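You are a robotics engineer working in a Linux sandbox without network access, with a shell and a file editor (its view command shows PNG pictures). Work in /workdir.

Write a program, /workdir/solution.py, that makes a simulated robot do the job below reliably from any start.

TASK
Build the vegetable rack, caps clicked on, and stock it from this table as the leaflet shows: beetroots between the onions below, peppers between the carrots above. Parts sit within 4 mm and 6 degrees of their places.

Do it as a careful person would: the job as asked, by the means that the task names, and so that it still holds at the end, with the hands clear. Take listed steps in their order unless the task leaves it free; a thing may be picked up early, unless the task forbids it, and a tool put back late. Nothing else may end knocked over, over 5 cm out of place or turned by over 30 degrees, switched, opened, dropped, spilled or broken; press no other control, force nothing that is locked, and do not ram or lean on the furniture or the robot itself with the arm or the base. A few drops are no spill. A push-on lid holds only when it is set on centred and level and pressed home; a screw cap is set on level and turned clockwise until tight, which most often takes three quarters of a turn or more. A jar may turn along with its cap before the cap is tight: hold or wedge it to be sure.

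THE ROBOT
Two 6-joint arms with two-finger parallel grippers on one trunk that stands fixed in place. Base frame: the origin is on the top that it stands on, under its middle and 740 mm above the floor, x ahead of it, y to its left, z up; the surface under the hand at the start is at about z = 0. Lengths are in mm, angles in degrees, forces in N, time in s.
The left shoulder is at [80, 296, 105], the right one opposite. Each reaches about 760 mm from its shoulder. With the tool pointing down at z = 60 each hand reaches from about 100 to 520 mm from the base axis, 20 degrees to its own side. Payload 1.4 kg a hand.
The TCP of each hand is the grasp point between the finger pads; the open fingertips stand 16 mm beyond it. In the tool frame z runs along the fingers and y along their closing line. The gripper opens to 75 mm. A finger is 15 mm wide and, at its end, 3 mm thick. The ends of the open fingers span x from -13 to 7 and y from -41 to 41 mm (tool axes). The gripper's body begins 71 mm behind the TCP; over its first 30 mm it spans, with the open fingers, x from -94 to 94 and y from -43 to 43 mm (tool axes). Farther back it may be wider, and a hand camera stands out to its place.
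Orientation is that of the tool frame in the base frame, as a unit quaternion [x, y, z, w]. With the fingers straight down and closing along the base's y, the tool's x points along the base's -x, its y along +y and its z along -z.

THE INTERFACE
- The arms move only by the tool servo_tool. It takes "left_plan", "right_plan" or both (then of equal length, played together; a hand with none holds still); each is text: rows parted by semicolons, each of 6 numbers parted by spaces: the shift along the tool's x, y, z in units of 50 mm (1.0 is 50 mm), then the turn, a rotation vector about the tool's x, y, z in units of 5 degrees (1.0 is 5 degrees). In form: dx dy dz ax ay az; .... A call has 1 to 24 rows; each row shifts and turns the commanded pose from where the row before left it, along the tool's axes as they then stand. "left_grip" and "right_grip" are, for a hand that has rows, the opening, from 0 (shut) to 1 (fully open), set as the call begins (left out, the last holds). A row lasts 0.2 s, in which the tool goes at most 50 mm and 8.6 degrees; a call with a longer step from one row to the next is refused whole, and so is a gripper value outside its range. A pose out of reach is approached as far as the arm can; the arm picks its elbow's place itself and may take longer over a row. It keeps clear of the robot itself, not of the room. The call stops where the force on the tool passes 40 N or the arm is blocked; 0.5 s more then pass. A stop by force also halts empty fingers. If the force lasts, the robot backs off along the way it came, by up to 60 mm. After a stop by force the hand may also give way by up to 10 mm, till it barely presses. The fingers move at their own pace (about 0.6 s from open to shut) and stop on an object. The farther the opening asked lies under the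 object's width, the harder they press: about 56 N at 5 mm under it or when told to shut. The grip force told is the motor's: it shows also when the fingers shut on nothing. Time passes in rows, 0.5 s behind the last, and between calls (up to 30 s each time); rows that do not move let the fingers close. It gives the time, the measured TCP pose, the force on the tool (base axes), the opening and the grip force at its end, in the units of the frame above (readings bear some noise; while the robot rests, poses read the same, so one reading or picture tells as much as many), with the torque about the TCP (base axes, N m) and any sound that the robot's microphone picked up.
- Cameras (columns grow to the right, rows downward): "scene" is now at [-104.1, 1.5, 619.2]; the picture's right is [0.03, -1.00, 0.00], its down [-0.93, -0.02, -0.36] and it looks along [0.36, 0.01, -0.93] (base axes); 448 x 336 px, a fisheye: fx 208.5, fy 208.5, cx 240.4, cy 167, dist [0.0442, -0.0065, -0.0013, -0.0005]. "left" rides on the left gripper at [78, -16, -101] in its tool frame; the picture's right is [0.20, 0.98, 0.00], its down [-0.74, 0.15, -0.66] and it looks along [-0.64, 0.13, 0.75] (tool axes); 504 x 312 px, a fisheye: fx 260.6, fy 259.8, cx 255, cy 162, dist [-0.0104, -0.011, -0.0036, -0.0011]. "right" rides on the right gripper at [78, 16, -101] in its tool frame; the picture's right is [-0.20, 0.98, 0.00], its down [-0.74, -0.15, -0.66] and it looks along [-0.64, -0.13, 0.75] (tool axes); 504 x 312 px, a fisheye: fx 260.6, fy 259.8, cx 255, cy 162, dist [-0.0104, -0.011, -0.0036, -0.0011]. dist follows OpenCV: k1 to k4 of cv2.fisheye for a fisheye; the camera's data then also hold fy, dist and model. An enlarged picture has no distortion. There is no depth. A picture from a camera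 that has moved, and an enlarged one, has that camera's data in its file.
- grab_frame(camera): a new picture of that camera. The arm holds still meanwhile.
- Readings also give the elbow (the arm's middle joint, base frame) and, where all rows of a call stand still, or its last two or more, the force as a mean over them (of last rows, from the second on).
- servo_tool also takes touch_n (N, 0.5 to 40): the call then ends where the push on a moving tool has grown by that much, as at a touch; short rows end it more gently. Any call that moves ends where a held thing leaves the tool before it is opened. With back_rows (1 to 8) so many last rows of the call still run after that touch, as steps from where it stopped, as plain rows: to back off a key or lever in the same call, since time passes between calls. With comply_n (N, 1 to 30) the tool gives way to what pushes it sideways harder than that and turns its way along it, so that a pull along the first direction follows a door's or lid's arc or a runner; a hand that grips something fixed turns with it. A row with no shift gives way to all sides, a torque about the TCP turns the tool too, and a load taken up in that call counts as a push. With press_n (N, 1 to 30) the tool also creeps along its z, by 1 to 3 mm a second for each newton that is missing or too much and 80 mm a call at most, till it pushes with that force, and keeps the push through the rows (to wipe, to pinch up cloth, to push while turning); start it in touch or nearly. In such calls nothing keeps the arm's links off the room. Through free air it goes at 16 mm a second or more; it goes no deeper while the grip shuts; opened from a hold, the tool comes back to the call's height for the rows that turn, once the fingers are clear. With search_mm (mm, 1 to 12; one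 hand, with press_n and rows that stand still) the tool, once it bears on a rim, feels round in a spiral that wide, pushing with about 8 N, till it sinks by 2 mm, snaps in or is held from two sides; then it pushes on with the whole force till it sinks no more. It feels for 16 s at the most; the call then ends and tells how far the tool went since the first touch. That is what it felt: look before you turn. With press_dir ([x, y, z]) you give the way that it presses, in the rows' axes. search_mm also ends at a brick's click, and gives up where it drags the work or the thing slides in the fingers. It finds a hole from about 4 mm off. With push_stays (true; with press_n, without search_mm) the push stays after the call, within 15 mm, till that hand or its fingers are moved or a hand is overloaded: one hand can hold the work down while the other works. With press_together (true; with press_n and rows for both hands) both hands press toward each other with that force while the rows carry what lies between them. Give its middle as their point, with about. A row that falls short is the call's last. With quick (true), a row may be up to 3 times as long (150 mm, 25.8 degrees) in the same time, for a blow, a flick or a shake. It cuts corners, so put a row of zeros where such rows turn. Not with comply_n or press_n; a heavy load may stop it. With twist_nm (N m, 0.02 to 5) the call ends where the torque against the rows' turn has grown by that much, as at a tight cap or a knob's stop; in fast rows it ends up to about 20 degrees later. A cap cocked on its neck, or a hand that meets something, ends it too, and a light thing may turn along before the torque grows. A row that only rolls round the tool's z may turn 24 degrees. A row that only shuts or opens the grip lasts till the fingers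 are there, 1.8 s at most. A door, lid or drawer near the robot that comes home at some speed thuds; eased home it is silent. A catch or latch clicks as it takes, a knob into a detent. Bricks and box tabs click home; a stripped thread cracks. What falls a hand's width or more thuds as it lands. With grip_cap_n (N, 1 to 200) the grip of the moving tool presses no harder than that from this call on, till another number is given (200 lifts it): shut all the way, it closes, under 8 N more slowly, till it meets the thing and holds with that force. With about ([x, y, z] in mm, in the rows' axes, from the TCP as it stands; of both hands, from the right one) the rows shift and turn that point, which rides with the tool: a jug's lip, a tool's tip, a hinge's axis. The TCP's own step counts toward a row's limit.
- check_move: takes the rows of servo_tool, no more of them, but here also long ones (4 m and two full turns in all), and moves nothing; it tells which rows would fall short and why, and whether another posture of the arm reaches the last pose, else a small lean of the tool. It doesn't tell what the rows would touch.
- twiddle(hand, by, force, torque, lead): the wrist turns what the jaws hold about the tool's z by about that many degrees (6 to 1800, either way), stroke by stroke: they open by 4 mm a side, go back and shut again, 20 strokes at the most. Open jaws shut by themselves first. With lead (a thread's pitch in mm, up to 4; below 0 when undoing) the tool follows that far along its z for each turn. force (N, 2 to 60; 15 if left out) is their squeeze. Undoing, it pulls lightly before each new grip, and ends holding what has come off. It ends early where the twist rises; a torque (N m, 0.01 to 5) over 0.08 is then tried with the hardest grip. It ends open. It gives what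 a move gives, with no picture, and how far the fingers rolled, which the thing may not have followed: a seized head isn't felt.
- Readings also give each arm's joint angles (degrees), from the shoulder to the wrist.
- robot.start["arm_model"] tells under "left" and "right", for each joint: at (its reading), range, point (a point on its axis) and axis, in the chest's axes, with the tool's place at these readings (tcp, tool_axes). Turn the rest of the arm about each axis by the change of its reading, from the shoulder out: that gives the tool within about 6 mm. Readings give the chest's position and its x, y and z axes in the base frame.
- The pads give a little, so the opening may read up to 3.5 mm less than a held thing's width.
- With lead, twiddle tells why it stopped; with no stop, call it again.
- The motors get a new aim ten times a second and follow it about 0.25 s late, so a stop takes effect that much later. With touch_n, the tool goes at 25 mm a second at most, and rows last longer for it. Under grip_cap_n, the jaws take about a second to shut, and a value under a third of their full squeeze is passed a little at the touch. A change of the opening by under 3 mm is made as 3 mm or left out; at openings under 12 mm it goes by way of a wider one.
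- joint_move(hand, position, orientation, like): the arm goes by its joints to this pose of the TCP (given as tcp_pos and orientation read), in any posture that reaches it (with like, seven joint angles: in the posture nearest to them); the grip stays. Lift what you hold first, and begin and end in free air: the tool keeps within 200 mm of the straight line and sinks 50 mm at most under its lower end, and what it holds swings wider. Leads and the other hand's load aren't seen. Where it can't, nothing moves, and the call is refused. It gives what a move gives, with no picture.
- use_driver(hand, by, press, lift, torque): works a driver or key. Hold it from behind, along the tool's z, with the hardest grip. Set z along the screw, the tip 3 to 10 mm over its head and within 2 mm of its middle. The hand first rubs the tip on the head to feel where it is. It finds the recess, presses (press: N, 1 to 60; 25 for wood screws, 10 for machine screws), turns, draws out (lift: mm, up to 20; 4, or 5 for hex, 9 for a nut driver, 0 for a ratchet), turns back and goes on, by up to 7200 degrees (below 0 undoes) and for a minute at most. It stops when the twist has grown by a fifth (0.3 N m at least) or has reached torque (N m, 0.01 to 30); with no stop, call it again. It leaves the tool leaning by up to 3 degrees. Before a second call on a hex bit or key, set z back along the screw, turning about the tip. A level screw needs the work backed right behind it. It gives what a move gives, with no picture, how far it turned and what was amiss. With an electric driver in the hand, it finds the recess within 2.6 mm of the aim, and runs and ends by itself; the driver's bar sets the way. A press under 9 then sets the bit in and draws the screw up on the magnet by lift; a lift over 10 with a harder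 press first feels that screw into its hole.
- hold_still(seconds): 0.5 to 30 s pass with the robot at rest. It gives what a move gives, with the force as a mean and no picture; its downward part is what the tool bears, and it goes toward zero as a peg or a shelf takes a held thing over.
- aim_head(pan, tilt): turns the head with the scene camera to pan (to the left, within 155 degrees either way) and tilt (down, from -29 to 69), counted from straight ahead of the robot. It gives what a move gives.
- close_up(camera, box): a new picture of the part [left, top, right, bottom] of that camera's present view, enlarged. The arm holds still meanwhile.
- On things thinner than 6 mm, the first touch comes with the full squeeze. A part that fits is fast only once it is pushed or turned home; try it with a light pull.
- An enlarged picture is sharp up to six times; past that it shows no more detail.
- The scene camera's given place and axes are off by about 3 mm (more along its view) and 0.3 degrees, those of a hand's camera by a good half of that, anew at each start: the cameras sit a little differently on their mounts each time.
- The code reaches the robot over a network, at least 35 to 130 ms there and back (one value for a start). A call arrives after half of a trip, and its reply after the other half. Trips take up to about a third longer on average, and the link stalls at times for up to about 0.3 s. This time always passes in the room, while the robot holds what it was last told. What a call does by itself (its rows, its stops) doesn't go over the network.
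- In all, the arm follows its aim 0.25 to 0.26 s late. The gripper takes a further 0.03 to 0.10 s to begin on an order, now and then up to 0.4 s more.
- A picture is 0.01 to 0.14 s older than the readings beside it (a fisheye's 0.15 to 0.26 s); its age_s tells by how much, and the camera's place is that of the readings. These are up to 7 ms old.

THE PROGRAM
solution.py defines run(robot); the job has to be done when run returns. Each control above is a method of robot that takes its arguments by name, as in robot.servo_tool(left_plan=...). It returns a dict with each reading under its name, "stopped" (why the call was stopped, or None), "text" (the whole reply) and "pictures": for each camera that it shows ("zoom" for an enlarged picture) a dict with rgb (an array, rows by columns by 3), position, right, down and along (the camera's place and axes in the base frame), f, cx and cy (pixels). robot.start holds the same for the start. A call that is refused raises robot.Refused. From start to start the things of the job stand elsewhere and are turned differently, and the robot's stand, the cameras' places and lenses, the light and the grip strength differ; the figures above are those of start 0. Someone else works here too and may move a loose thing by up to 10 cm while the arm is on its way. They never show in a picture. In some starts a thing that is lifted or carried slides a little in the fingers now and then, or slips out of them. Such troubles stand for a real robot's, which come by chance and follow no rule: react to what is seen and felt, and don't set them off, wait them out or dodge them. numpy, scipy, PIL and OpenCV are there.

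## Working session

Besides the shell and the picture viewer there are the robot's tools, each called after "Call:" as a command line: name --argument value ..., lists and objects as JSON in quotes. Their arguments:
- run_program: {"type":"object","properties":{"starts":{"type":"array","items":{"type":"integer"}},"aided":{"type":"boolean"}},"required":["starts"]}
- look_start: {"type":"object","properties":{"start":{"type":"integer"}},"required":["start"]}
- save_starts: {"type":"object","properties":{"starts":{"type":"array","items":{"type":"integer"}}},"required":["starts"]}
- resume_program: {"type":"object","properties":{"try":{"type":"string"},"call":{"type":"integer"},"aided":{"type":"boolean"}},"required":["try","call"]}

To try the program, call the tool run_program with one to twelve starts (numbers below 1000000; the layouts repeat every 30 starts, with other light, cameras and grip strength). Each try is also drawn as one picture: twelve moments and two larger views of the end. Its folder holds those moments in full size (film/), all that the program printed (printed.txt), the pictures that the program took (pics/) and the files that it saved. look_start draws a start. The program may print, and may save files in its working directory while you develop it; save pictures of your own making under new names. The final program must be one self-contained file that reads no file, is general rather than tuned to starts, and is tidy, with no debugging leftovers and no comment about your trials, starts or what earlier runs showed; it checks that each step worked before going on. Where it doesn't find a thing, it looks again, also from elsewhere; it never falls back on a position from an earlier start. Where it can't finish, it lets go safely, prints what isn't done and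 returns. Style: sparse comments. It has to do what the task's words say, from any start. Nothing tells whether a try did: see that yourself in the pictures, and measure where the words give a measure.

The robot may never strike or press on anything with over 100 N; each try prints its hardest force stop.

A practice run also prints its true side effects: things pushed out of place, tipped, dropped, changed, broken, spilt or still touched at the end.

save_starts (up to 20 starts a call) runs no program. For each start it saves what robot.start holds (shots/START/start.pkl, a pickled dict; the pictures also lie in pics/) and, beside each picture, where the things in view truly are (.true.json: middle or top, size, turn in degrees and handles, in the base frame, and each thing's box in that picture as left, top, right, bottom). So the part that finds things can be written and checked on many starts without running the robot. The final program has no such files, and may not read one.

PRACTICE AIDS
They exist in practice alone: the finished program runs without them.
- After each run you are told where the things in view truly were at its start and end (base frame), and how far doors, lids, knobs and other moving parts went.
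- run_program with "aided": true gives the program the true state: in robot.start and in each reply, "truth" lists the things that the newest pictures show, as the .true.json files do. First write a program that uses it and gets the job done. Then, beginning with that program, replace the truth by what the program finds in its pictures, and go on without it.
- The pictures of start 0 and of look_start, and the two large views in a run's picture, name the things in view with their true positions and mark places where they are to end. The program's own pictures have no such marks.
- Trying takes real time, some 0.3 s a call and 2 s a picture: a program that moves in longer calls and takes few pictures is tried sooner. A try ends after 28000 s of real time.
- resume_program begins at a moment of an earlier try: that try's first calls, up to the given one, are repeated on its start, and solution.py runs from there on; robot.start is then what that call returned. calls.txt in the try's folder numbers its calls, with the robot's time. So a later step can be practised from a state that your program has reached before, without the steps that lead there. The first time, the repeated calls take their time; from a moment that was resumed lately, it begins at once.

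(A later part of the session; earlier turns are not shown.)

```bash
cd /workdir && cat src/p3_arm.py src/p4_plan.py
```

```text
# -------------------------------------------------------------------- arms

LOW = np.array([-148, -88, 2, -88, 25, -118.0])
HIGH = np.array([173, 118, 175, 88, 155, 118.0])
PARK = np.array([22, -38, 93, -2, 90, 0.0])
FRICTION = np.array([0.25, 0.55, 0.5, 0.28, 0.42, 0.4])
STIFFNESS = np.array([80, 80, 80, 10, 10, 10.0])
PLAY = np.array([0.17, 0.1, 0.1, 0.1, 0.1, 0.1])
WIDEST = 75.0

# An arm's errors: joint offsets, a step of its foot, a step of its camera, sag per N m in three joints.
USUAL_ERRORS = np.r_[np.zeros(18), 0.07, 0.07, 0.4]
ERROR_SIGMAS = np.r_[[2.2] * 6, [5] * 3, [0.4] * 3, [1.8] * 3, [0.2] * 3, 0.05, 0.05, 0.25]


def balls(radius, *axes):
    centres = grid(*axes)
    return np.c_[centres, np.full(len(centres), radius)]


def bead_line(a, b, radius, count):
    return np.c_[np.linspace(a, b, count), np.full(count, radius)]


# The robot as groups of balls (x, y, z, radius). A finger's y counts from its pad.
FINGER = np.vstack([balls(thick / 2, xs, [thick / 2], [z]) for z, thick, xs in (
    (14.5, 3, (-5, 0, 5.5)), (8, 5.5, (-10, -3, 4)), (-1, 8.5, (-17, -7, 3)), (-12, 12, (-25, -12, 1)),
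    (-24, 16, (-34, -18, -1)), (-37, 21, (-45, -24, -3.5)), (-52, 28, (-85, -59, -33, -7)))])
SPOKES = unit(grid(*[(-1, 0, 1)] * 3))
LINKS = (
    (0, bead_line((0, 0, 100), (0, 0, 264), 48, 4)),
    (1, bead_line((0, 0, 0), (50, 0, 50), 46, 2)),
    (1, bead_line((50, 0, 60), (245, 0, 60), 44, 5)),
    (2, np.array([(-40, 0, 15, 42), (0, 0, 0, 36), (0, 0, 45, 36), (0, 0, 78, 35)])),
    (3, balls(33, [-44], [0], (-108, -138))),
    (3, balls(14, (-81, -56, -31, -7), (-35, -12, 12, 35), [-74])),
)


def chain(side, angles):
    """Frames of the upper arm, forearm, wrist and tool, counted from the arm's foot."""
    a = np.moveaxis(angles, -1, 0)
    upper = turn("z", -side * a[0]) @ shift(20, 0, 105) @ turn("y", a[1])
    fore = upper @ shift(z=264) @ turn("y", a[2] - 90)
    wrist = fore @ shift(245, 0, 60) @ turn("y", a[3]) @ shift(x=74)
    hand = wrist @ turn("z", side * (a[4] - 90)) @ turn("x", -side * a[5])
    return upper, fore, wrist, hand @ shift(166.3, 0, -44) @ turn("y", 90)


def solve(side, pose):
    """Joint angles for a tool pose counted from the arm's foot; nan out of reach."""
    hand = pose @ turn("y", -90) @ shift(-166.3, 0, 44)
    x, y, z = np.moveaxis(hand[..., :3, 3], -1, 0)
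    bearing = np.degrees(np.arctan2(y, x))
    local = turn("z", -bearing) @ hand
    pitch = np.arctan2(-local[..., 2, 0], local[..., 0, 0])
    yaw = np.degrees(np.arcsin(np.clip(local[..., 1, 0], -1, 1)))
    roll = np.degrees(np.arctan2(-local[..., 1, 2], local[..., 1, 1]))
    out, up = np.hypot(x, y) - 20 - 74 * np.cos(pitch), z - 105 + 74 * np.sin(pitch)
    reach = np.hypot(out, up)
    cosine = (264 ** 2 + reach ** 2 - 245 ** 2 - 60 ** 2) / (2 * 264 * reach)
    lean = np.arctan2(out, up) - np.arccos(np.where(np.abs(cosine) < 1, cosine, np.nan))
    fore = np.arctan2(60, 245) - np.arctan2(up - 264 * np.cos(lean), out - 264 * np.sin(lean))
    lean, fore, pitch = np.degrees([lean, fore, pitch])
    return np.stack([-side * bearing, lean, fore - lean + 90, pitch - fore, 90 + side * yaw, -side * roll], -1)


def facing(bearing, pitch, lean=0.0):
    """A tool orientation: pitch 90 points down, lean tips the fingers' closing line."""
    return turn("z", bearing) @ turn("x", lean) @ turn("y", np.add(pitch, 90))


def sag(raw, errors):
    wrist = 1.45 * np.cos(np.radians(raw[..., 1:4].sum(-1) - 90))
    elbow = wrist + 5.5 * np.cos(np.radians(raw[..., 1:3].sum(-1) - 104))
    shoulder = elbow + 8.9 * np.sin(np.radians(raw[..., 1]))
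    bent = np.stack([shoulder, elbow, wrist], -1) * errors[..., 18:]
    return errors[..., :6] + bent @ np.eye(6)[1:4]


def camera_pose(picture):
    pose = shift(*picture["position"])
    pose[:3, :3] = Rotation.from_matrix(np.c_[picture["right"], picture["down"], picture["along"]]).as_matrix()
    return pose


def eased(count):
    share = np.arange(1, count + 1) / count
    return share - 0.8 * np.sin(2 * np.pi * share) / (2 * np.pi)


class Arm:
    """One arm. Raw angles are the motors' readings; all other angles and poses are true ones."""

    def __init__(self, robot, name):
        self.robot, self.name = robot, name
        self.side = 1 if name == "left" else -1
        self.nominal_foot = shift(60, 300 * self.side)
        self.errors, self.error_cover, self.views = USUAL_ERRORS, np.diag(ERROR_SIGMAS ** 2), []
        self.held = self.grip = self.refuge = None
        self.clicks = 0
        self.aim = self.read(robot.start)
        self.adrift = True
        picture = robot.start["pictures"][name]
        self.mount, self.lens = inv(self.aim) @ camera_pose(picture), Shot(picture, None, None)
        stalk = bead_line((-15, 0, -115), self.mount[:3, 3] + (7, 0, -10), 13, 6)
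        self.groups = [*LINKS, (3, stalk[:-1]), (3, np.array([[*stalk[-1, :3], 24]]))]

    def read(self, reply):
        pose = shift(*reply[self.name + "_tcp_pos"])
        pose[:3, :3] = Rotation.from_quat(reply[self.name + "_orientation"]).as_matrix()
        told = np.delete(reply[self.name + "_joint angles"], 2)
        solved = solve(self.side, inv(self.nominal_foot) @ pose)
        self.raw = np.where(np.abs(solved - told) < 1, (solved + told) / 2, told)
        self.opening = reply[self.name + "_opening"]
        self.force = np.array(reply[self.name + "_ft_force"])
        self.reply = reply
        self.clicks += "click" in reply["text"]
        return pose

    # The model

    @property
    def foot(self):
        return stepped(self.nominal_foot, self.errors[6:12])

    @property
    def angles(self):
        return self.raw + sag(self.raw, self.errors)

    @property
    def pose(self):
        return self.pose_at(self.angles)

    def pose_at(self, angles):
        return self.foot @ chain(self.side, angles)[3]

    def angles_for(self, pose):
        return solve(self.side, inv(self.foot) @ pose)

    def raw_for(self, angles):
        return angles - sag(angles - sag(angles, self.errors), self.errors)

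    def leeway(self, angles):
        raw = self.raw_for(angles)
        return np.nan_to_num(np.minimum(raw - LOW, HIGH - raw).min(-1), nan=-90)

    def camera_at(self, raw, errors):
        tool = stepped(self.nominal_foot, errors[..., 6:12]) @ chain(self.side, raw + sag(raw, errors))[3]
        return tool @ stepped(self.mount, errors[..., 12:18])

    def camera_slopes(self, raw):
        """How the errors show in the camera's pose, and what the joints' play adds to it."""
        rates = slopes(lambda errors: self.camera_at(raw, errors), self.errors)
        play = rates[:, :6] * PLAY
        return rates, play @ play.T + np.diag([0.3, 0.3, 0.3, 0.05, 0.05, 0.05]) ** 2

    def learn(self, raw, camera, cover):
        """Refits the errors with one more camera pose that is known from a picture."""
        self.views.append((raw, camera, cover))
        for _ in range(3):
            info = np.diag(ERROR_SIGMAS ** -2.0)
            pull = info @ (USUAL_ERRORS - self.errors)
            for raw, camera, cover in self.views[-40:] + self.views[:-40][:8]:
                rates, noise = self.camera_slopes(raw)
                miss = step_between(self.camera_at(raw, self.errors), camera)
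                weight = inv(noise + cover)
                if len(self.views) > 5:
                    weight /= 1 + miss @ weight @ miss / 40
                info, pull = info + rates.T @ weight @ rates, pull + rates.T @ weight @ miss
            self.error_cover = inv(info)
            self.errors = self.errors + self.error_cover @ pull

    def body(self, angles, opening):
        """The arm's groups of balls in the world."""
        frames = [self.foot @ frame for frame in chain(self.side, angles)]
        finger = FINGER + (0, opening / 2, 0, 0)
        groups = self.groups + [(3, finger), (3, finger * (1, -1, 1, 1))]
        return [(apply(frames[k], group[:, :3]), group[:, 3]) for k, group in groups]

    def hulls(self, margin):
        return [(centres[:, None] + (radii[:, None, None] + margin) * SPOKES).reshape(-1, 3)
                for centres, radii in self.body(self.angles, self.opening)]

    # Moving

    def play(self, raws, opening=None, **options):
        """Runs through raw angles, one to a row."""
        poses = self.nominal_foot @ chain(self.side, np.asarray(raws))[3]
        if opening is not None:
            options[self.name + "_grip"] = float(np.clip(opening / WIDEST, 0, 1))
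        for first in range(0, len(poses), 24):
            part = poses[first:first + 24]
            steps = step_between(np.eye(4), inv(np.concatenate([[self.aim], part[:-1]])) @ part)
            rows = ";".join(" ".join(f"{value:.5f}" for value in row) for row in steps / np.repeat([50, 5], 3))
            now = self.read(self.robot.servo_tool(**{self.name + "_plan": rows}, **options))
            self.aim = part[-1]
            if self.reply["stopped"]:
                self.aim, self.adrift = now, True
                raise Setback(self.reply["stopped"])

    def aimed(self):
        return solve(self.side, inv(self.nominal_foot) @ self.aim)

    def anchor(self):
        """Makes the robot's aim known again; the arm has to be in free air."""
        try:
            self.read(self.robot.joint_move(hand=self.name, position=self.aim[:3, 3].tolist(),
                                            orientation=Rotation.from_matrix(self.aim[:3, :3]).as_quat().tolist()))
            self.adrift = False
        except self.robot.Refused:
            pass

    def follow(self, path, pace, **options):
        """Goes along path(share), a curve of raw angles, in rows of at most pace mm."""
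        count = 2
        while True:
            raws = path(np.r_[0, eased(count)][:, None])
            if np.isnan(raws).any():
                raise Setback("out of reach")
            poses = chain(self.side, raws)[3]
            steps = step_between(poses[:-1], poses[1:])
            if max(norm(steps[:, :3], axis=1).max() / pace, norm(steps[:, 3:], axis=1).max() / 7.5) <= 1:
                break
            if count == 23:
                self.follow(lambda share: path(share / 2), pace, **options)
                return self.follow(lambda share: path(0.5 + share / 2), pace, **options)
            count += 1
        self.play(np.vstack([raws[1:], raws[-1]]), **options)

    def swing(self, angles, pace=45, **options):
        start, end = self.aimed(), self.raw_for(angles) + self.lead()
        self.follow(lambda share: start + share * (end - start), pace, **options)

    def lead(self, force=(0, 0, 0), at=None):
        """How far the joints' aims must lead so that the hand bears its load and pushes with force at a point."""
        loads = [(self.pose[:3, 3] if at is None else at, force)]
        if self.held:
            loads.append(((self.pose @ self.grip)[:3, 3], (0, 0, WEIGHTS[self.held.kind])))
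        rates = slopes(self.pose_at, self.angles)
        torque = sum(np.degrees(rates[:3].T @ push) + rates[3:].T @ np.cross(point - self.pose[:3, 3], push)
                     for point, push in loads)
        return np.degrees(torque / 1000 / STIFFNESS)

    def slide(self, pose, pace=14, extra=0.0, **options):
        """Moves the tool in a straight line, leading each joint by its friction."""
        start = self.pose
        step = step_between(start, pose)
        before = self.aimed() - self.raw
        ends = self.angles_for(stepped(start, np.array([[0.7], [1]]) * step))
        after = self.lead() + extra + FRICTION * np.tanh((ends[1] - ends[0]) / 0.08)

        def path(share):
            return self.raw_for(self.angles_for(stepped(start, share * step))) + before + share * (after - before)

        self.follow(path, pace, **options)

    def settle(self, pose, point=(0, 0, 0), within=1.0, tries=5):
        """Creeps up on a pose by the readings, until a point of the tool is close enough."""
        goal = self.raw_for(self.angles_for(pose))
        lead, sense = self.lead(), np.zeros(6)
        rest = lead.copy()
        for _ in range(tries):
            miss = apply(pose, [point])[0] - apply(self.pose, [point])[0]
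            if norm(miss * (1, 1, 0.4)) < within:
                break
            error = goal - self.raw
            wanted = np.sign(error) * (np.abs(error) > 0.09)
            lead = np.where((wanted == sense) & (wanted != 0), lead + 0.9 * error, rest + 0.85 * wanted * FRICTION)
            sense = wanted
            self.swing_raw(goal + np.clip(lead, rest - 2, rest + 2))

    def swing_raw(self, end, pace=3):
        start = self.aimed()
        self.follow(lambda share: start + share * (end - start), pace)

    def lean(self, pose, force, point):
        """Aims at a pose and bears down on a point with a force, without pushing it sideways."""
        self.swing_raw(self.raw_for(self.angles_for(pose)) + self.lead((0, 0, -force), point), 8)

    def fingers(self, opening, **options):
        self.play([self.aimed()], opening, **options)
        self.play([self.aimed()])

    def look(self, points=None, margin=25):
        """A picture from the hand's camera, enlarged round points if there are any."""
        self.lens.pose = self.camera_at(self.raw, self.errors)
        if points is None:
            picture = self.robot.grab_frame(camera=self.name)["pictures"][self.name]
        else:
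            picture = self.robot.close_up(camera=self.name, box=self.lens.box(points, margin))["pictures"]["zoom"]
        self.raw = solve(self.side, inv(self.nominal_foot) @ camera_pose(picture) @ inv(self.mount))
        rates, noise = self.camera_slopes(self.raw)
        shot = Shot(picture, self.camera_at(self.raw, self.errors), noise + rates @ self.error_cover @ rates.T)
        return shot.without(self.hulls(1.5)[-2:])


# ---------------------------------------------------------------- planning

WEIGHTS = {"onion": 0.7, "beetroot": 0.6, "pepper": 0.6, "carrot": 0.6, "cap": 0.0, "post": 0.3, "yellow": 1.5}


def solid(pose, half=(0, 0, 0), radius=0.0):
    """A box with rounded edges; it may be as thin as a rod or a ball."""
    return pose, half, radius


def rod(a, b, radius):
    axis = np.subtract(b, a)
    pose = shift(*np.add(a, b) / 2) @ turn("z", np.degrees(np.arctan2(axis[1], axis[0])))
    return solid(pose @ turn("y", np.degrees(np.arctan2(norm(axis[:2]), axis[2]))), (0, 0, norm(axis) / 2), radius)


def basket_solids(lug_foot):
    a, b, _ = basket_wall(31, 1)
    solids = [solid(shift(z=1.5), (a - 4, b - 4, 1.5))]
    for side in range(4):
        along, out = (b, a) if side % 2 else (a, b)
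        solids.append(solid(turn("z", 90 * side) @ shift(0, out, 31) @ turn("x", -5.65), (along - 4, 0, 29), 2.2))
    for x, y in LUGS:
        solids.append(solid(shift(x, y, (lug_foot + RIM) / 2), (8, 8, (RIM - lug_foot) / 2 - 4), 4))
        solids.append(solid(shift(np.sign(x) * (a - 3), np.sign(y) * (b - 3), 31), (0, 0, 26), 5))
    return solids


SOLIDS = {
    "green": basket_solids(0),
    "yellow": basket_solids(RING_FOOT),
    "holder": [solid(shift(z=18), (117, 22, 18)), solid(shift(z=3), (120, 32, 3))],
    "tray": [solid(shift(z=2), (150, 126, 2))] + [solid(turn("z", 90 * side) @ shift(0, out, 8), (along, 3, 4), 4)
                                                 for side, (along, out) in enumerate(((152, 130), (130, 152)) * 2)],
    "post": [rod((0, 0, 7), (0, 0, SHOULDER - 5), 7.5), rod((0, 0, SHOULDER), (0, 0, POST_LENGTH - 4), 4.8)],
    "cap": [solid(shift(z=9), (5, 5, 3), 6)],
    "onion": [solid(shift(), radius=26), rod((0, 0, 0), (0, 0, 27), 6)],
    "beetroot": [solid(shift(), radius=24)],
    "pepper": [rod((0, 0, -12), (0, 0, 6), 26), rod((0, 0, 0), (0, 0, 35), 6)],
    "carrot": [rod((0, 0, -10), (0, 0, 60), 15), rod((0, 0, -65), (0, 0, -10), 9)],
}
LOADS = {
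    "yellow": np.vstack([balls(9, span(100, 25), span(66, 22), [9]), balls(13, LUGS[::2, 0], LUGS[:2, 1], [53]),
                         np.insert(rounded_loop(110, 75, 14, 55)[::2], 3, 9, axis=1)]),
    "post": bead_line((0, 0, 7), (0, 0, POST_LENGTH - 6), 8, 14),
    "cap": balls(12, [0], [0], [10]),
    "onion": balls(26, [0], [0], [0]),
    "beetroot": balls(24, [0], [0], [0]),
    "pepper": balls(26, [0], [0], (-12, 10)),
    "carrot": np.c_[np.zeros((7, 2)), np.linspace(-65, 60, 7), np.linspace(8, 16, 7)],
}


class Thing:
    """A thing of the job, or a slot for one. If it has a base, it rides on that."""

    def __init__(self, kind, local=None, base=None, score=1.0):
        self.kind, self.local, self.base, self.score = kind, local, base, score
        self.tries = 0

    @property
    def pose(self):
        return self.local if self.base is None else self.base.pose @ self.local

    @pose.setter
    def pose(self, pose):
        self.local = pose if self.base is None else inv(self.base.pose) @ pose

    @property
    def place(self):
        return self.pose[:3, 3]

    @property
    def points(self):
        return apply(self.pose, SHAPES[self.kind].points)

    def rest_on(self, base):
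        pose, self.base = self.pose, base
        self.pose = pose

    def solids(self):
        return [(self.pose @ pose, half, radius) for pose, half, radius in SOLIDS[self.kind]]


class Space:
    """What an arm has to keep clear of."""

    def __init__(self, solids):
        poses, halves, radii = zip(*solids)
        back = inv(np.array(poses)).astype(np.float32)
        self.axes, self.origins = back[:, :3, :3].transpose(2, 1, 0).reshape(3, -1), back[:, :3, 3].T
        self.halves, self.radii = np.array(halves, np.float32).T, np.array(radii, np.float32)

    def gaps(self, centres, radii):
        """Least gap from each set of balls to each solid."""
        result = []
        for part in np.array_split(centres.astype(np.float32), len(centres) // 40 + 1):
            local = (part.reshape(-1, 3) @ self.axes).reshape(part.shape + (len(self.radii),))
            beyond = np.abs(local + self.origins) - self.halves
            gap = np.sqrt((np.maximum(beyond, 0) ** 2).sum(2)) + np.minimum(beyond.max(2), 0)
            result.append((gap - np.float32(radii)[:, None]).min(1) - self.radii)
        return np.vstack(result)

    def sight_gap(self, eyes, points):
        share = np.linspace(0.02, 1, 50)[:, None]
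        lines = points[..., None, :] + share * (eyes - points)[..., None, :]
        return self.gaps(lines.reshape(-1, len(share), 3), np.zeros(len(share))).min(1)


def sweep(arm, angles, opening, load=None):
    """Centres and radii of the balls of an arm and its load, and the gap between its own parts."""
    groups = arm.body(angles, opening)
    if load is not None:
        groups.append((apply(arm.pose_at(angles), load[:, :3]), load[:, 3]))
    near, near_radii = (np.concatenate(part, axis) for part, axis in zip(zip(*groups[:3]), (1, 0)))
    far, far_radii = (np.concatenate(part, axis) for part, axis in zip(zip(groups[7], *groups[10:]), (1, 0)))
    own = norm(far[:, :, None] - near[:, None], axis=-1) - far_radii[:, None] - near_radii
    centres, radii = (np.concatenate(part, axis) for part, axis in zip(zip(*groups), (1, 0)))
    foot = norm(centres[:, len(near_radii):] - arm.foot[:3, 3] - (0, 0, 70), axis=-1) - radii[len(near_radii):] - 75
    return centres, radii, np.minimum(own.min((1, 2)), foot.min(1))


def load_of(kind, grip):
    return np.c_[apply(grip, LOADS[kind][:, :3]), LOADS[kind][:, 3]]


def clearance(arm, space, angles, opening, load=None):
    centres, radii, own = sweep(arm, angles, opening, load)
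    return np.minimum(space.gaps(centres, radii).min(1), own + 10)


def strain(arm, space, poses, opening, costs, weight=1.0, ample=14.0):
    """Adds to costs what speaks against each tool pose: joints near their ends and narrow gaps."""
    costs = np.array(costs, float)
    live = np.flatnonzero(np.isfinite(costs))
    angles = arm.angles_for(poses[live])
    leeway = arm.leeway(angles)
    wrist = chain(arm.side, np.nan_to_num(angles))[2]
    good = (leeway > 2.5) & (norm(wrist[:, :2, 3], axis=1) > 70) & (angles[:, 2] > 25)
    costs[live[~good]] = np.inf
    live, angles = live[good], angles[good]
    if len(live):
        centres, radii, own = sweep(arm, angles, opening)
        gaps = np.c_[space.gaps(centres, radii), own + 10]
        awkward = 2 * ramp(leeway[good], 10, 2) ** 2 + 0.3 * ((angles[:, 4] - 90) / 45) ** 2
        awkward += 2 * ramp(distance(poses[live], arm.foot), 480, 750) ** 2
        narrow = 4 * (np.maximum(1 - gaps / ample, 0) ** 4).sum(1)
        costs[live] += np.where(gaps.min(1) < 0.3, np.inf, weight * (awkward + narrow))
    return costs


def route(arm, space, goal, opening, load, rng):
    """Joint waypoints from where the arm is to goal, or None."""
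    start = arm.angles
    ends = np.array([start, goal])
    end_gaps = clearance(arm, space, ends, opening, load)
    end_centres = sweep(arm, ends, opening, load)[0]

    def clear(angles, margin):
        centres = sweep(arm, angles, opening, load)[0]
        away = norm(centres[:, None] - end_centres, axis=-1).max(-1)
        needed = np.minimum(margin, (end_gaps - 1.5 + 0.12 * away).min(1))
        wrist = chain(arm.side, angles)[2]
        outward = wrist[:, 0, 3] * np.cos(np.radians(angles[:, 0])) - arm.side * wrist[:, 1, 3] * np.sin(
            np.radians(angles[:, 0]))
        return (clearance(arm, space, angles, opening, load) >= needed) & (outward > 45)

    def length(a, b):
        return norm((a - b) * (7, 7, 6, 4, 3, 2), axis=-1)

    for margin, count, scatter in ((30, 200, 1.0), (18, 400, 1.3), (9, 700, 1.8)):
        share = np.clip(rng.uniform(-0.4, 1.4, (count, 1)), 0, 1)
        noise = rng.normal(size=(count, 6)) * (10, 16, 18, 8, 6, 10) * scatter * rng.uniform(0.2, 1, (count, 1))
        noise[:, 3] -= noise[:, 1] + noise[:, 2] + np.abs(noise[:, 3])
        lifts = arm.pose_at(ends)[:, None] + shift(z=np.array([25, 50, 90, 140])) - np.eye(4)
        nodes = np.vstack([arm.angles_for(lifts).reshape(-1, 6), start + share * (goal - start) + noise, PARK])
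        nodes[:, 3] = np.minimum(nodes[:, 3], HIGH[3] - 6)
        nodes = nodes[arm.leeway(nodes) > 3]
        nodes = np.vstack([ends, nodes[clear(nodes, margin)]])
        lengths = length(nodes[:, None], nodes)
        weights, checked = lengths + lengths ** 2 / 3000 + 60, set()
        for _ in range(250):
            before = dijkstra(weights, indices=1, return_predecessors=True)[1]
            path = [0]
            while path[-1] > -1 and path[-1] != 1:
                path.append(before[path[-1]])
            if path[-1] != 1:
                break
            for a, b in zip(path, path[1:]):
                if (a, b) not in checked:
                    between = np.linspace(nodes[a], nodes[b], int(lengths[a, b] / 12) + 3)[1:-1]
                    fine = clear(between, margin)
                    if not fine.all():
                        weights[a, b] = weights[b, a] = 0
                        close = length(nodes, between[~fine][0]) < 40
                        weights[close] *= 1.15
                        break
                    checked.add((a, b))
            else:
                return nodes[path[1:]]
    return None


class Handling:
    """How a kind of thing is held: tool poses in its own frame with their costs, openings and squeeze.

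    The loaded hand comes and goes straight up and down, by lift where it takes the thing and by drop at its place.
    """

    def __init__(self, grips, costs, width, wide, loose, squeeze, lift, drop, turns=np.arange(0, 360, 10)):
        self.grips, self.costs, self.turns = grips, costs, turn("z", turns)
        self.width, self.wide, self.loose, self.squeeze = width, wide, loose, squeeze
        self.lift, self.drop = lift, drop


def round_handling(width, height, leans):
    pitch, lean = grid(np.arange(40, 141, 10), leans).T
    grips = shift(z=height) @ facing(0, pitch, lean) @ shift(1, 0, -6)
    costs = ((pitch - 85) / 35) ** 2 + (lean / 22) ** 2
    return Handling(grips, costs, width, WIDEST, width + 9, 22, 45, 45)


def post_handling():
    pitch = np.r_[np.arange(15, 86, 5), np.arange(95, 166, 10)]
    height = np.maximum(POST_LENGTH - 48 / np.sin(np.radians(pitch)), 105)
    costs = ((pitch - 70) / 40) ** 2
    return Handling(shift(z=height) @ facing(0, pitch) @ shift(2, 0, -2), costs, 15, 42, 30, 200, 45, 64)


def cap_handling():
    pitch = np.arange(40, 141, 5)
    tip = 16 * np.sin(np.radians(pitch)) + np.where(pitch < 90, 7, -6) * np.cos(np.radians(pitch))
    back = (tip + 2.5 - 11) / np.sin(np.radians(pitch))
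    grips = shift(z=11) @ facing(0, pitch) @ shift(z=-back)
    return Handling(grips, ((pitch - 90) / 28) ** 2, 22, 42, 32, 200, 40, 26)


def carrot_handling():
    pitch, bearing, along = grid(np.arange(40, 141, 10), (0, 180), (0, 12)).T
    grips = turn("y", -86) @ shift(along, 0, 1) @ facing(bearing, pitch) @ shift(1, 0, -7)
    return Handling(grips, ((pitch - 85) / 35) ** 2, 28, 50, 34, 22, 45, 45, span(30, 5))


def basket_handling():
    pitch, flip, along, side = grid(np.arange(40, 141, 5), (0, 180), (-25, -12, 0, 12, 25), (0, 90, 180, 270)).T
    short = side % 180 > 0
    wall = turn("z", side) @ shift(0, np.where(short, *basket_wall(50, 0.7)[:2]), 50) @ turn("x", -5.65)
    grips = wall @ shift(x=along) @ facing(flip, pitch)
    return Handling(grips, ((pitch - 90) / 35) ** 2 + (along / 18) ** 2 + short, 3, 34, 22, 200, 40, 42, (0,))


HANDLING = {
    "onion": round_handling(51, 0, (-30, -15, 0, 15, 30)),
    "beetroot": round_handling(46, 0, (-30, -15, 0, 15, 30)),
    "pepper": round_handling(52, 4, (0,)),
    "carrot": carrot_handling(),
    "cap": cap_handling(),
    "post": post_handling(),
    "yellow": basket_handling(),
}


def fits_between(kind, opening):
    width = HANDLING[kind].width
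    return abs(opening - width) < 0.2 * width + 3


class Visit:
    """The hand at a thing: the thing's pose, the tool's pose on it, and where the empty hand waits."""

    def __init__(self, pose, tool, hover, cost):
        self.pose, self.tool, self.hover, self.cost = pose, tool, hover, cost


def visits(arm, space, kind, poses, grips, opening, rise, costs):
    """For each grip the best visit to a thing that is at one of the poses; costs go by grip and pose."""
    handling = HANDLING[kind]
    costs = np.repeat(np.broadcast_to(costs, (len(grips), len(poses))), len(handling.turns))
    poses = (poses[:, None] @ handling.turns).reshape(-1, 4, 4)
    tools = (poses @ grips[:, None]).reshape(-1, 4, 4)
    costs = np.where(arm.leeway(arm.angles_for(shift(z=rise) @ tools)) > 2.5, costs, np.inf)
    costs = strain(arm, space, tools, opening, costs)
    table = costs.reshape(len(grips), -1)
    table[table > np.sort(table)[:, :6].max(1, keepdims=True)] = np.inf
    for share in (0.5, 1):
        costs = strain(arm, space, shift(z=share * rise) @ tools, handling.width, costs, weight=0.3)
    ways = [tools @ shift(z=-65), shift(z=65) @ tools, shift(z=40) @ tools @ shift(z=-35)]
    options = np.array([costs + extra for extra in (0, 0.3, 0.15)])
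    for k, way in enumerate(ways):
        for share in (0.3, 0.6, 1):
            options[k] = strain(arm, space, tools + share * (way - tools), opening, options[k], weight=0.2)
    best = options.min(0).reshape(len(grips), -1).argmin(1)
    result = []
    for k, index in enumerate(best):
        n = k * len(poses) + index
        way = options[:, n].argmin()
        result.append(Visit(poses[index], tools[n], ways[way][n], options[way, n]))
    return result


def picks(arm, space, thing):
    handling = HANDLING[thing.kind]
    return visits(arm, space, thing.kind, thing.pose[None], handling.grips, handling.wide, handling.lift,
                  handling.costs[:, None])


def places(arm, space, kind, goals, grips, costs):
    handling = HANDLING[kind]
    return visits(arm, space, kind, goals, grips, handling.loose, handling.drop, costs)
```

```bash
cd /workdir && cat src/p5_table.py
```

```text
# ------------------------------------------------------------------- table

HEAD = {"pan": -6, "tilt": 56}
TABLE_AREA = ((0, 700), (-900, 660))
TRAY_FLOOR, SEAT = 4.0, 12.0
FLAT = np.diag([4, 4, 0.15, 0.03, 0.03, 2.0]) ** 2
VEGETABLES = ("onion", "beetroot", "carrot", "pepper")

# The leaflet, step by step: what goes where in which basket.
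LEAFLET = [
    ("onion", "green", [shift(x, y, FLOOR + 25) for x, y in grid((-73, 73), (-34, 34))]),
    ("beetroot", "green", [shift(0, y, FLOOR + 23) for y in (-34, 34)]),
    ("post", "green", [shift(x, y, SEAT) for x, y in LUGS]),
    ("yellow", "green", [shift(z=SEAT + SHOULDER - RING_FOOT)]),
    ("cap", "yellow", [shift(x, y, RIM) for x, y in LUGS]),
    ("carrot", "yellow", [shift(0, y, FLOOR + 13.5) @ turn("y", 90) for y in (-50, 50)]),
    ("pepper", "yellow", [shift(x, 0, FLOOR + 38) for x in (-44, 44)]),
]
COUNTS = {kind: len(poses) for kind, _, poses in LEAFLET}
SEATED = {"post": (1, 1, 4, 1.2, 1.2, 0.01), "yellow": (2, 2, 2, 0.7, 0.7, 1), "cap": (1.5, 1.5, 3, 2, 2, 0.01)}


def freedom(thing):
    """The covariance of how a resting thing may lie off its known pose."""
    if thing.base is not None and thing.kind in SEATED:
        return np.diag(SEATED[thing.kind]) ** 2
    if thing.kind in ("green", "yellow", "holder"):
        return FLAT
    if thing.kind == "post" and tilt(thing.pose) < 45:
        return np.diag([3, 3, 2.5, 0.3, 0.3, 0.01]) ** 2
    return np.diag([5, 5, 0.4, 0.3, 0.3, 4 if abs(thing.pose[2, 2]) < 0.7 else 0.01]) ** 2


def misfit(thing, slot):
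    """How far a thing is from a slot, as a share of what is allowed."""
    local = inv(slot.pose) @ thing.pose
    lean = abs(np.degrees(np.arcsin(local[1, 2]))) if thing.kind == "carrot" else tilt(local)
    ball = thing.kind in ("onion", "beetroot")
    return max(norm(local[:3, 3]) / 4, 0 if ball else lean / 6)


class Table:
    """What is known to be on the table, and the head's camera that watches it."""

    def __init__(self, robot, arms):
        self.robot, self.arms = robot, arms
        self.correction, self.doubt = None, np.diag([0.25, 0.25, 0.25, 0.02, 0.02, 0.02]) ** 2
        self.green, self.yellow, self.holder = Thing("green"), Thing("yellow"), Thing("holder")
        self.tray = self.overview = None
        self.parts, self.room = [self.yellow], []
        baskets = {"green": self.green, "yellow": self.yellow}
        self.slots = [Thing(kind, pose, baskets[basket]) for kind, basket, poses in LEAFLET for pose in poses]

    @property
    def things(self):
        held = [arm.held for arm in self.arms]
        return [thing for thing in (self.green, self.holder, *self.parts) if thing not in held]

    @property
    def stacked(self):
        return self.yellow.base is not None

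    def loose(self, kind):
        return [thing for thing in self.things if thing.kind == kind and thing.base is None]

    def missing(self, kind):
        return COUNTS[kind] - sum(thing.kind == kind for thing in self.parts)

    def open_slots(self, kind=None):
        filled = [thing.base for thing in self.parts]
        return [slot for slot in self.slots if slot not in filled and kind in (None, slot.kind)]

    def forget(self, thing):
        thing.rest_on(None)
        if thing in self.parts[1:]:
            self.parts.remove(thing)

    def space(self, arm, *ignored):
        solids = [part for thing in self.things if thing not in ignored for part in thing.solids()]
        other = self.arms[arm is self.arms[0]]
        for centres, radii in other.body(PARK, 0)[:8]:
            solids.append(rod(centres[0], centres[-1], radii.max() + 25))
        return Space(self.room + solids + [solid(other.foot, (35, 100, 20), 5), rod(
            other.foot[:3, 3], other.foot[:3, 3] + (0, 0, 160), 60)])

    def floor_at(self, place):
        for thing, half, floor in ((self.green, (110, 75), FLOOR), (self.yellow, (110, 75), FLOOR),
                                   (self.tray, (150, 125), TRAY_FLOOR)):
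            if thing is not None and (np.abs(apply(inv(thing.pose), [place])[0, :2]) < half).all():
                return floor
        return 0.0

    def free_spots(self, thing):
        """Slots on the bare table or tray where a thing could wait."""
        if thing.kind not in RESTS:
            return []
        space = Space(self.room[1:-1] + [part for other in self.things if other is not thing for part in other.solids()])
        spots, load = [], LOADS[thing.kind]
        headings = (0, 90, 180, 270) if tilt(RESTS[thing.kind][0][0]) > 45 else (0,)
        for x, y, angle in grid(np.arange(160, 540, 60), np.arange(-750, self.holder.place[1], 60), headings):
            floor = self.floor_at((x, y, 0))
            spot = Thing(thing.kind, shift(x, y, floor) @ turn("z", angle) @ RESTS[thing.kind][0][0])
            if floor != FLOOR and space.gaps(apply(spot.pose, load[:, :3])[None], load[:, 3]).min() > 30:
                spots.append(spot)
        return spots

    @contextlib.contextmanager
    def imagined(self, slots):
        """For a while, the table as it will be when the turn of these slots comes."""
        before = [(thing, thing.base, thing.local) for thing in self.parts]
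        for slot in self.open_slots():
            if slot.kind == slots[0].kind:
                break
            for thing in self.loose(slot.kind)[:1]:
                thing.base, thing.local = slot, np.eye(4)
        yield
        for thing, base, local in before:
            thing.base, thing.local = base, local

    # Pictures

    def look(self, points=None, margin=8):
        """A picture from the head, enlarged round points if there are any."""
        if points is None:
            picture = self.robot.grab_frame(camera="scene")["pictures"]["scene"]
        else:
            picture = self.robot.close_up(camera="scene", box=self.overview.box(points, margin))["pictures"]["zoom"]
        pose = camera_pose(picture)
        shot = Shot(picture, pose if self.correction is None else self.correction @ pose, self.doubt)
        shot = shot.without([hull for arm in self.arms for hull in arm.hulls(3)])
        if points is None:
            self.overview = shot
        return shot

    def view_of(self, shot, thing):
        """The picture without what stands in front of a thing."""
        points = thing.points
        far, low = np.percentile(norm(points - shot.eye, axis=1), 90), points[:, 2].min()
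        parts = [apply(arm.pose @ arm.grip, SHAPES[arm.held.kind].points) for arm in self.arms
                 if arm.held not in (None, thing)]
        for other in self.things:
            if other is thing:
                continue
            hulls = [other.points]
            if other.kind in LUG_HULLS:
                hulls = apply(other.pose, LUG_HULLS[other.kind])
                eye, middle = apply(inv(other.pose), [shot.eye, points.mean(0)])
                parts += [apply(other.pose, hull) for normal, offset, hull in SCREENS
                          if (eye @ normal > offset) != (middle @ normal > offset) or middle[2] < 0]
            parts += [hull for hull in hulls if hull[:, 2].max() > low + 4 and norm(hull.mean(0) - shot.eye) < far]
        return shot.tinted(self.green.points).without(parts)

    def track(self, shot, thing, cover=None):
        """Moves a thing to where the picture shows it: True if it does, None if the place is hidden."""
        shot, shape = self.view_of(shot, thing), SHAPES[thing.kind]
        pose, _, matched = shot.locate(shape, thing.pose, freedom(thing) if cover is None else cover)
        if matched > 0.45:
            thing.pose = pose
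            return True
        return False if shot.seen_share(shape, thing.pose) > 0.4 else None

    def watch(self, thing):
        return self.track(self.look(thing.points), thing)

    # The survey

    def find_part(self, kind, size, cover, floors=(0,)):
        """Pose and covariance of a basket or the holder, wherever it stands."""
        shape, frames = SHAPES[kind], []
        for floor in floors:
            plan = self.overview.plan(shape.colour, floor + 0.55 * shape.points[:, 2].max(), TABLE_AREA, 4)
            frames += [(*frame_of(patch), floor) for patch in patches(*plan, 3)]
        frames.sort(key=lambda frame: abs(frame[1] - size[0]) + 2 * abs(frame[2] - size[1]))
        for frame, _, _, floor in frames[:3]:
            pose = levelled(frame, floor)
            shot = self.look(apply(pose, shape.points), 14)
            steps = grid(span(30, 3), span(30, 3), [0], [0], [0], span(12, 1.5))
            start, _ = shot.search(shape, pose, stepped(pose, steps), (3, 7))
            pose, left, matched = shot.fit(shape, start, cover)
            if matched > 0.45:
                return pose, left
        raise Setback(f"the {kind} part is not to be seen")

    def level_camera(self):
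        """Corrects the head camera's pose so that the baskets lie flat on the table."""
        loose = np.diag([8, 8, 8, 1, 1, 3.0]) ** 2
        found = [self.find_part(kind, (290, 190), loose) for kind in ("green", "yellow")]
        camera = self.overview.pose
        info, pull = np.diag(np.repeat([4.0, 0.3], 3) ** -2), np.zeros(6)
        for pose, cover in found:
            rates = slopes(lambda step: stepped(camera, step) @ inv(camera) @ pose, np.zeros(6))[2:5]
            weight = inv(cover[2:5, 2:5] + np.diag([0.2, 0.08, 0.08]) ** 2)
            info += rates.T @ weight @ rates
            pull += rates.T @ weight @ step_between(pose, levelled(pose, 0))[2:5]
        self.correction = stepped(camera, np.linalg.solve(info, pull)) @ inv(camera)
        self.overview.pose = self.correction @ camera
        self.green.pose, self.yellow.pose = (levelled(self.correction @ pose, 0) for pose, _ in found)
        self.holder.pose = self.find_part("holder", (250, 75), FLAT)[0]

    def find_baskets(self):
        def move(basket, pose):
            flip = abs(step_between(basket.pose, pose)[5]) > 90
            basket.pose = pose @ turn("z", 180 * flip)

        if self.watch(self.green) is False:
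            move(self.green, self.find_part("green", (290, 190), FLAT)[0])
        if self.yellow in self.things and not self.watch(self.yellow):
            slot = next(slot for slot in self.slots if slot.kind == "yellow")
            pose = self.find_part("yellow", (290, 190), FLAT, (0, slot.place[2]))[0]
            self.yellow.rest_on(slot if distance(pose, slot.pose) < 6 else None)
            move(self.yellow, pose)

    def find_tray(self):
        frames = [frame_of(patch) for patch in patches(*self.overview.plan("wood", 8, ((0, 560), (-950, 300)), 4), 9)]
        frames = [frame for frame in frames if abs(frame[1] - 320) < 70 and abs(frame[2] - 272) < 60]
        if frames:
            self.tray = Thing("tray", levelled(frames[0][0], 0))

    def find_room(self):
        """The walls, the leaflet that leans at the back, and what stands beyond the holder."""
        warmth, points = self.overview.plan("warmth", 0, ((400, 900), (-750, 500)), 5)
        x, y = points[..., 0], points[..., 1]
        limit = 0.4 * np.percentile(warmth[(abs(x - 640) < 40) & (y > -100)], 30) + 0.6 * np.median(warmth[x > 800])
        ends = np.where((cv2.medianBlur(warmth.astype(np.float32), 3) < limit) & (x < 780), x, 0).max(0)
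        wall = np.percentile(ends[y[0] > -100], 75)
        covered = np.convolve(ends < wall - 90, np.ones(30) / 30, "valid") > 0.95
        edge = np.flatnonzero(covered)[-1] + 29 if covered.any() else 29
        foot = np.percentile(ends[max(edge - 60, 0):edge - 2], 70)
        side = min(thing.place[1] for thing in self.things) - 80
        self.room = [
            solid(shift(z=-50), (2000, 2000, 50)), rod((0, 0, 0), (-170, 0, 600), 55),
            solid(shift(wall + 100), (105, 2000, 2000)), solid(shift(y=side - 100), (2000, 100, 2000)),
            solid(shift(foot, y[0, edge] - 215) @ turn("y", 30) @ shift(20, 0, 150), (20, 225, 150)),
            solid(shift(400, self.holder.place[1] + 245, 40), (280, 200, 40))]
        if self.tray is not None:
            self.room += self.tray.solids()[::-1]

    @property
    def area(self):
        return (0, 600), (TABLE_AREA[1][0], self.holder.place[1] + 120)

    def spot(self, shot, area):
        """The loose things that a picture shows, wherever they rest."""
        shot, found = shot.tinted(self.green.points), []
        levels = [(shot.without([self.yellow.points] * self.stacked), 2, area)]
        if self.stacked:
            levels.append((shot, self.yellow.place[2] + FLOOR, np.add.outer(self.yellow.place[:2], (-140, 140))))
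        for (view, floor, region), kind in itertools.product(levels, RESTS):
            for pose, score in detect(view, kind, floor, region):
                if kind in ("onion", "beetroot") and purple_kind(view, pose) != kind:
                    continue
                ray, below = pose[:3, 3] - shot.eye, self.floor_at(pose[:3, 3])
                if floor == 2:
                    found.append(Thing(kind, shift(*ray * (below - 2) / ray[2]) @ pose, score=score))
                elif below == FLOOR:
                    found.append(Thing(kind, pose, score=score))
        return found

    def notice(self, shot, centre):
        """Improves the poses of the loose things near centre that a picture from a hand shows better."""
        for seen in self.spot(shot, np.add.outer(centre[:2], (-140, 140))):
            for thing in self.loose(seen.kind):
                if distance(thing.pose, seen.pose) < 35 and seen.score > thing.score - 0.1:
                    thing.pose, thing.score = seen.pose, seen.score

    def admit(self, found):
        """Takes in the likeliest of the things found, as many as the job has."""
        for thing in sorted(found, key=lambda thing: -thing.score):
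            apart = all(distance(thing.pose, other.pose) > (18 if "cap" in (thing.kind, other.kind) else 28)
                        for other in self.parts[1:])
            if apart and thing.score > 0.5 and self.missing(thing.kind):
                self.parts.append(thing)
                for slot in self.open_slots(thing.kind):
                    if misfit(thing, slot) < 1:
                        thing.rest_on(slot)

    def find_loose(self):
        overview = self.overview.tinted(self.green.points)
        marks = [patch.mean(0) for colour in ("purple", "pepper", "orange", "red")
                 for patch in patches(*overview.plan(colour, 15, self.area, 2.5))]
        marks, found = np.array(marks).reshape(-1, 3), []
        while len(marks):
            pixels = self.overview.pixels(marks)
            near = (np.abs(pixels[:, None] - pixels) < 42).all(-1)
            group = near[near.sum(1).argmax()]
            found += self.spot(self.look(marks[group], 24), self.area)
            marks = marks[~group]
        return found

    def find_posts(self):
        """The posts that stand in the holder or in the sockets."""
        found = []
        for poses in ([self.holder.pose @ shift(x, 0, HOLDER_FLOOR) for x in HOLDER_PLACES],
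                      [slot.pose for slot in self.open_slots("post") if slot.tries]):
            posts = [Thing("post", pose) for pose in poses]
            if posts:
                shot = self.look(np.vstack([post.points for post in posts]))
                for post in posts:
                    steps = grid(span(3, 1), span(3, 1), *[[0]] * 4)
                    post.score = shot.search(SHAPES["post"], post.pose, stepped(post.pose, steps))[1]
                found += posts
        return found

    def hidden(self, thing):
        """Whether the head is unable to see the place of a thing."""
        return bool(self.view_of(self.overview, thing).seen_share(SHAPES[thing.kind], thing.pose) < 0.6)

    def survey(self):
        """Finds everything anew that the head can see; the arms have to be out of the way."""
        self.look()
        if self.correction is None:
            self.level_camera()
        self.find_baskets()
        if self.open_slots("post") and self.watch(self.holder) is False:
            self.holder.pose = self.find_part("holder", (250, 75), FLAT)[0]
        unseen = []
        for thing in self.things[2:]:
            if thing is self.yellow:
                continue
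            if thing.base is None:
                unseen += [thing] * self.hidden(thing)
                self.forget(thing)
            elif thing.kind != "cap" and (thing.base.base is self.yellow or not self.stacked):
                if self.watch(thing) is False or misfit(thing, thing.base) > 1.5:
                    self.forget(thing)
        if not self.room:
            self.find_tray()
        self.admit(self.find_loose() + (self.find_posts() if self.missing("post") else []))
        self.admit(unseen)
        if not self.room:
            self.find_room()
```

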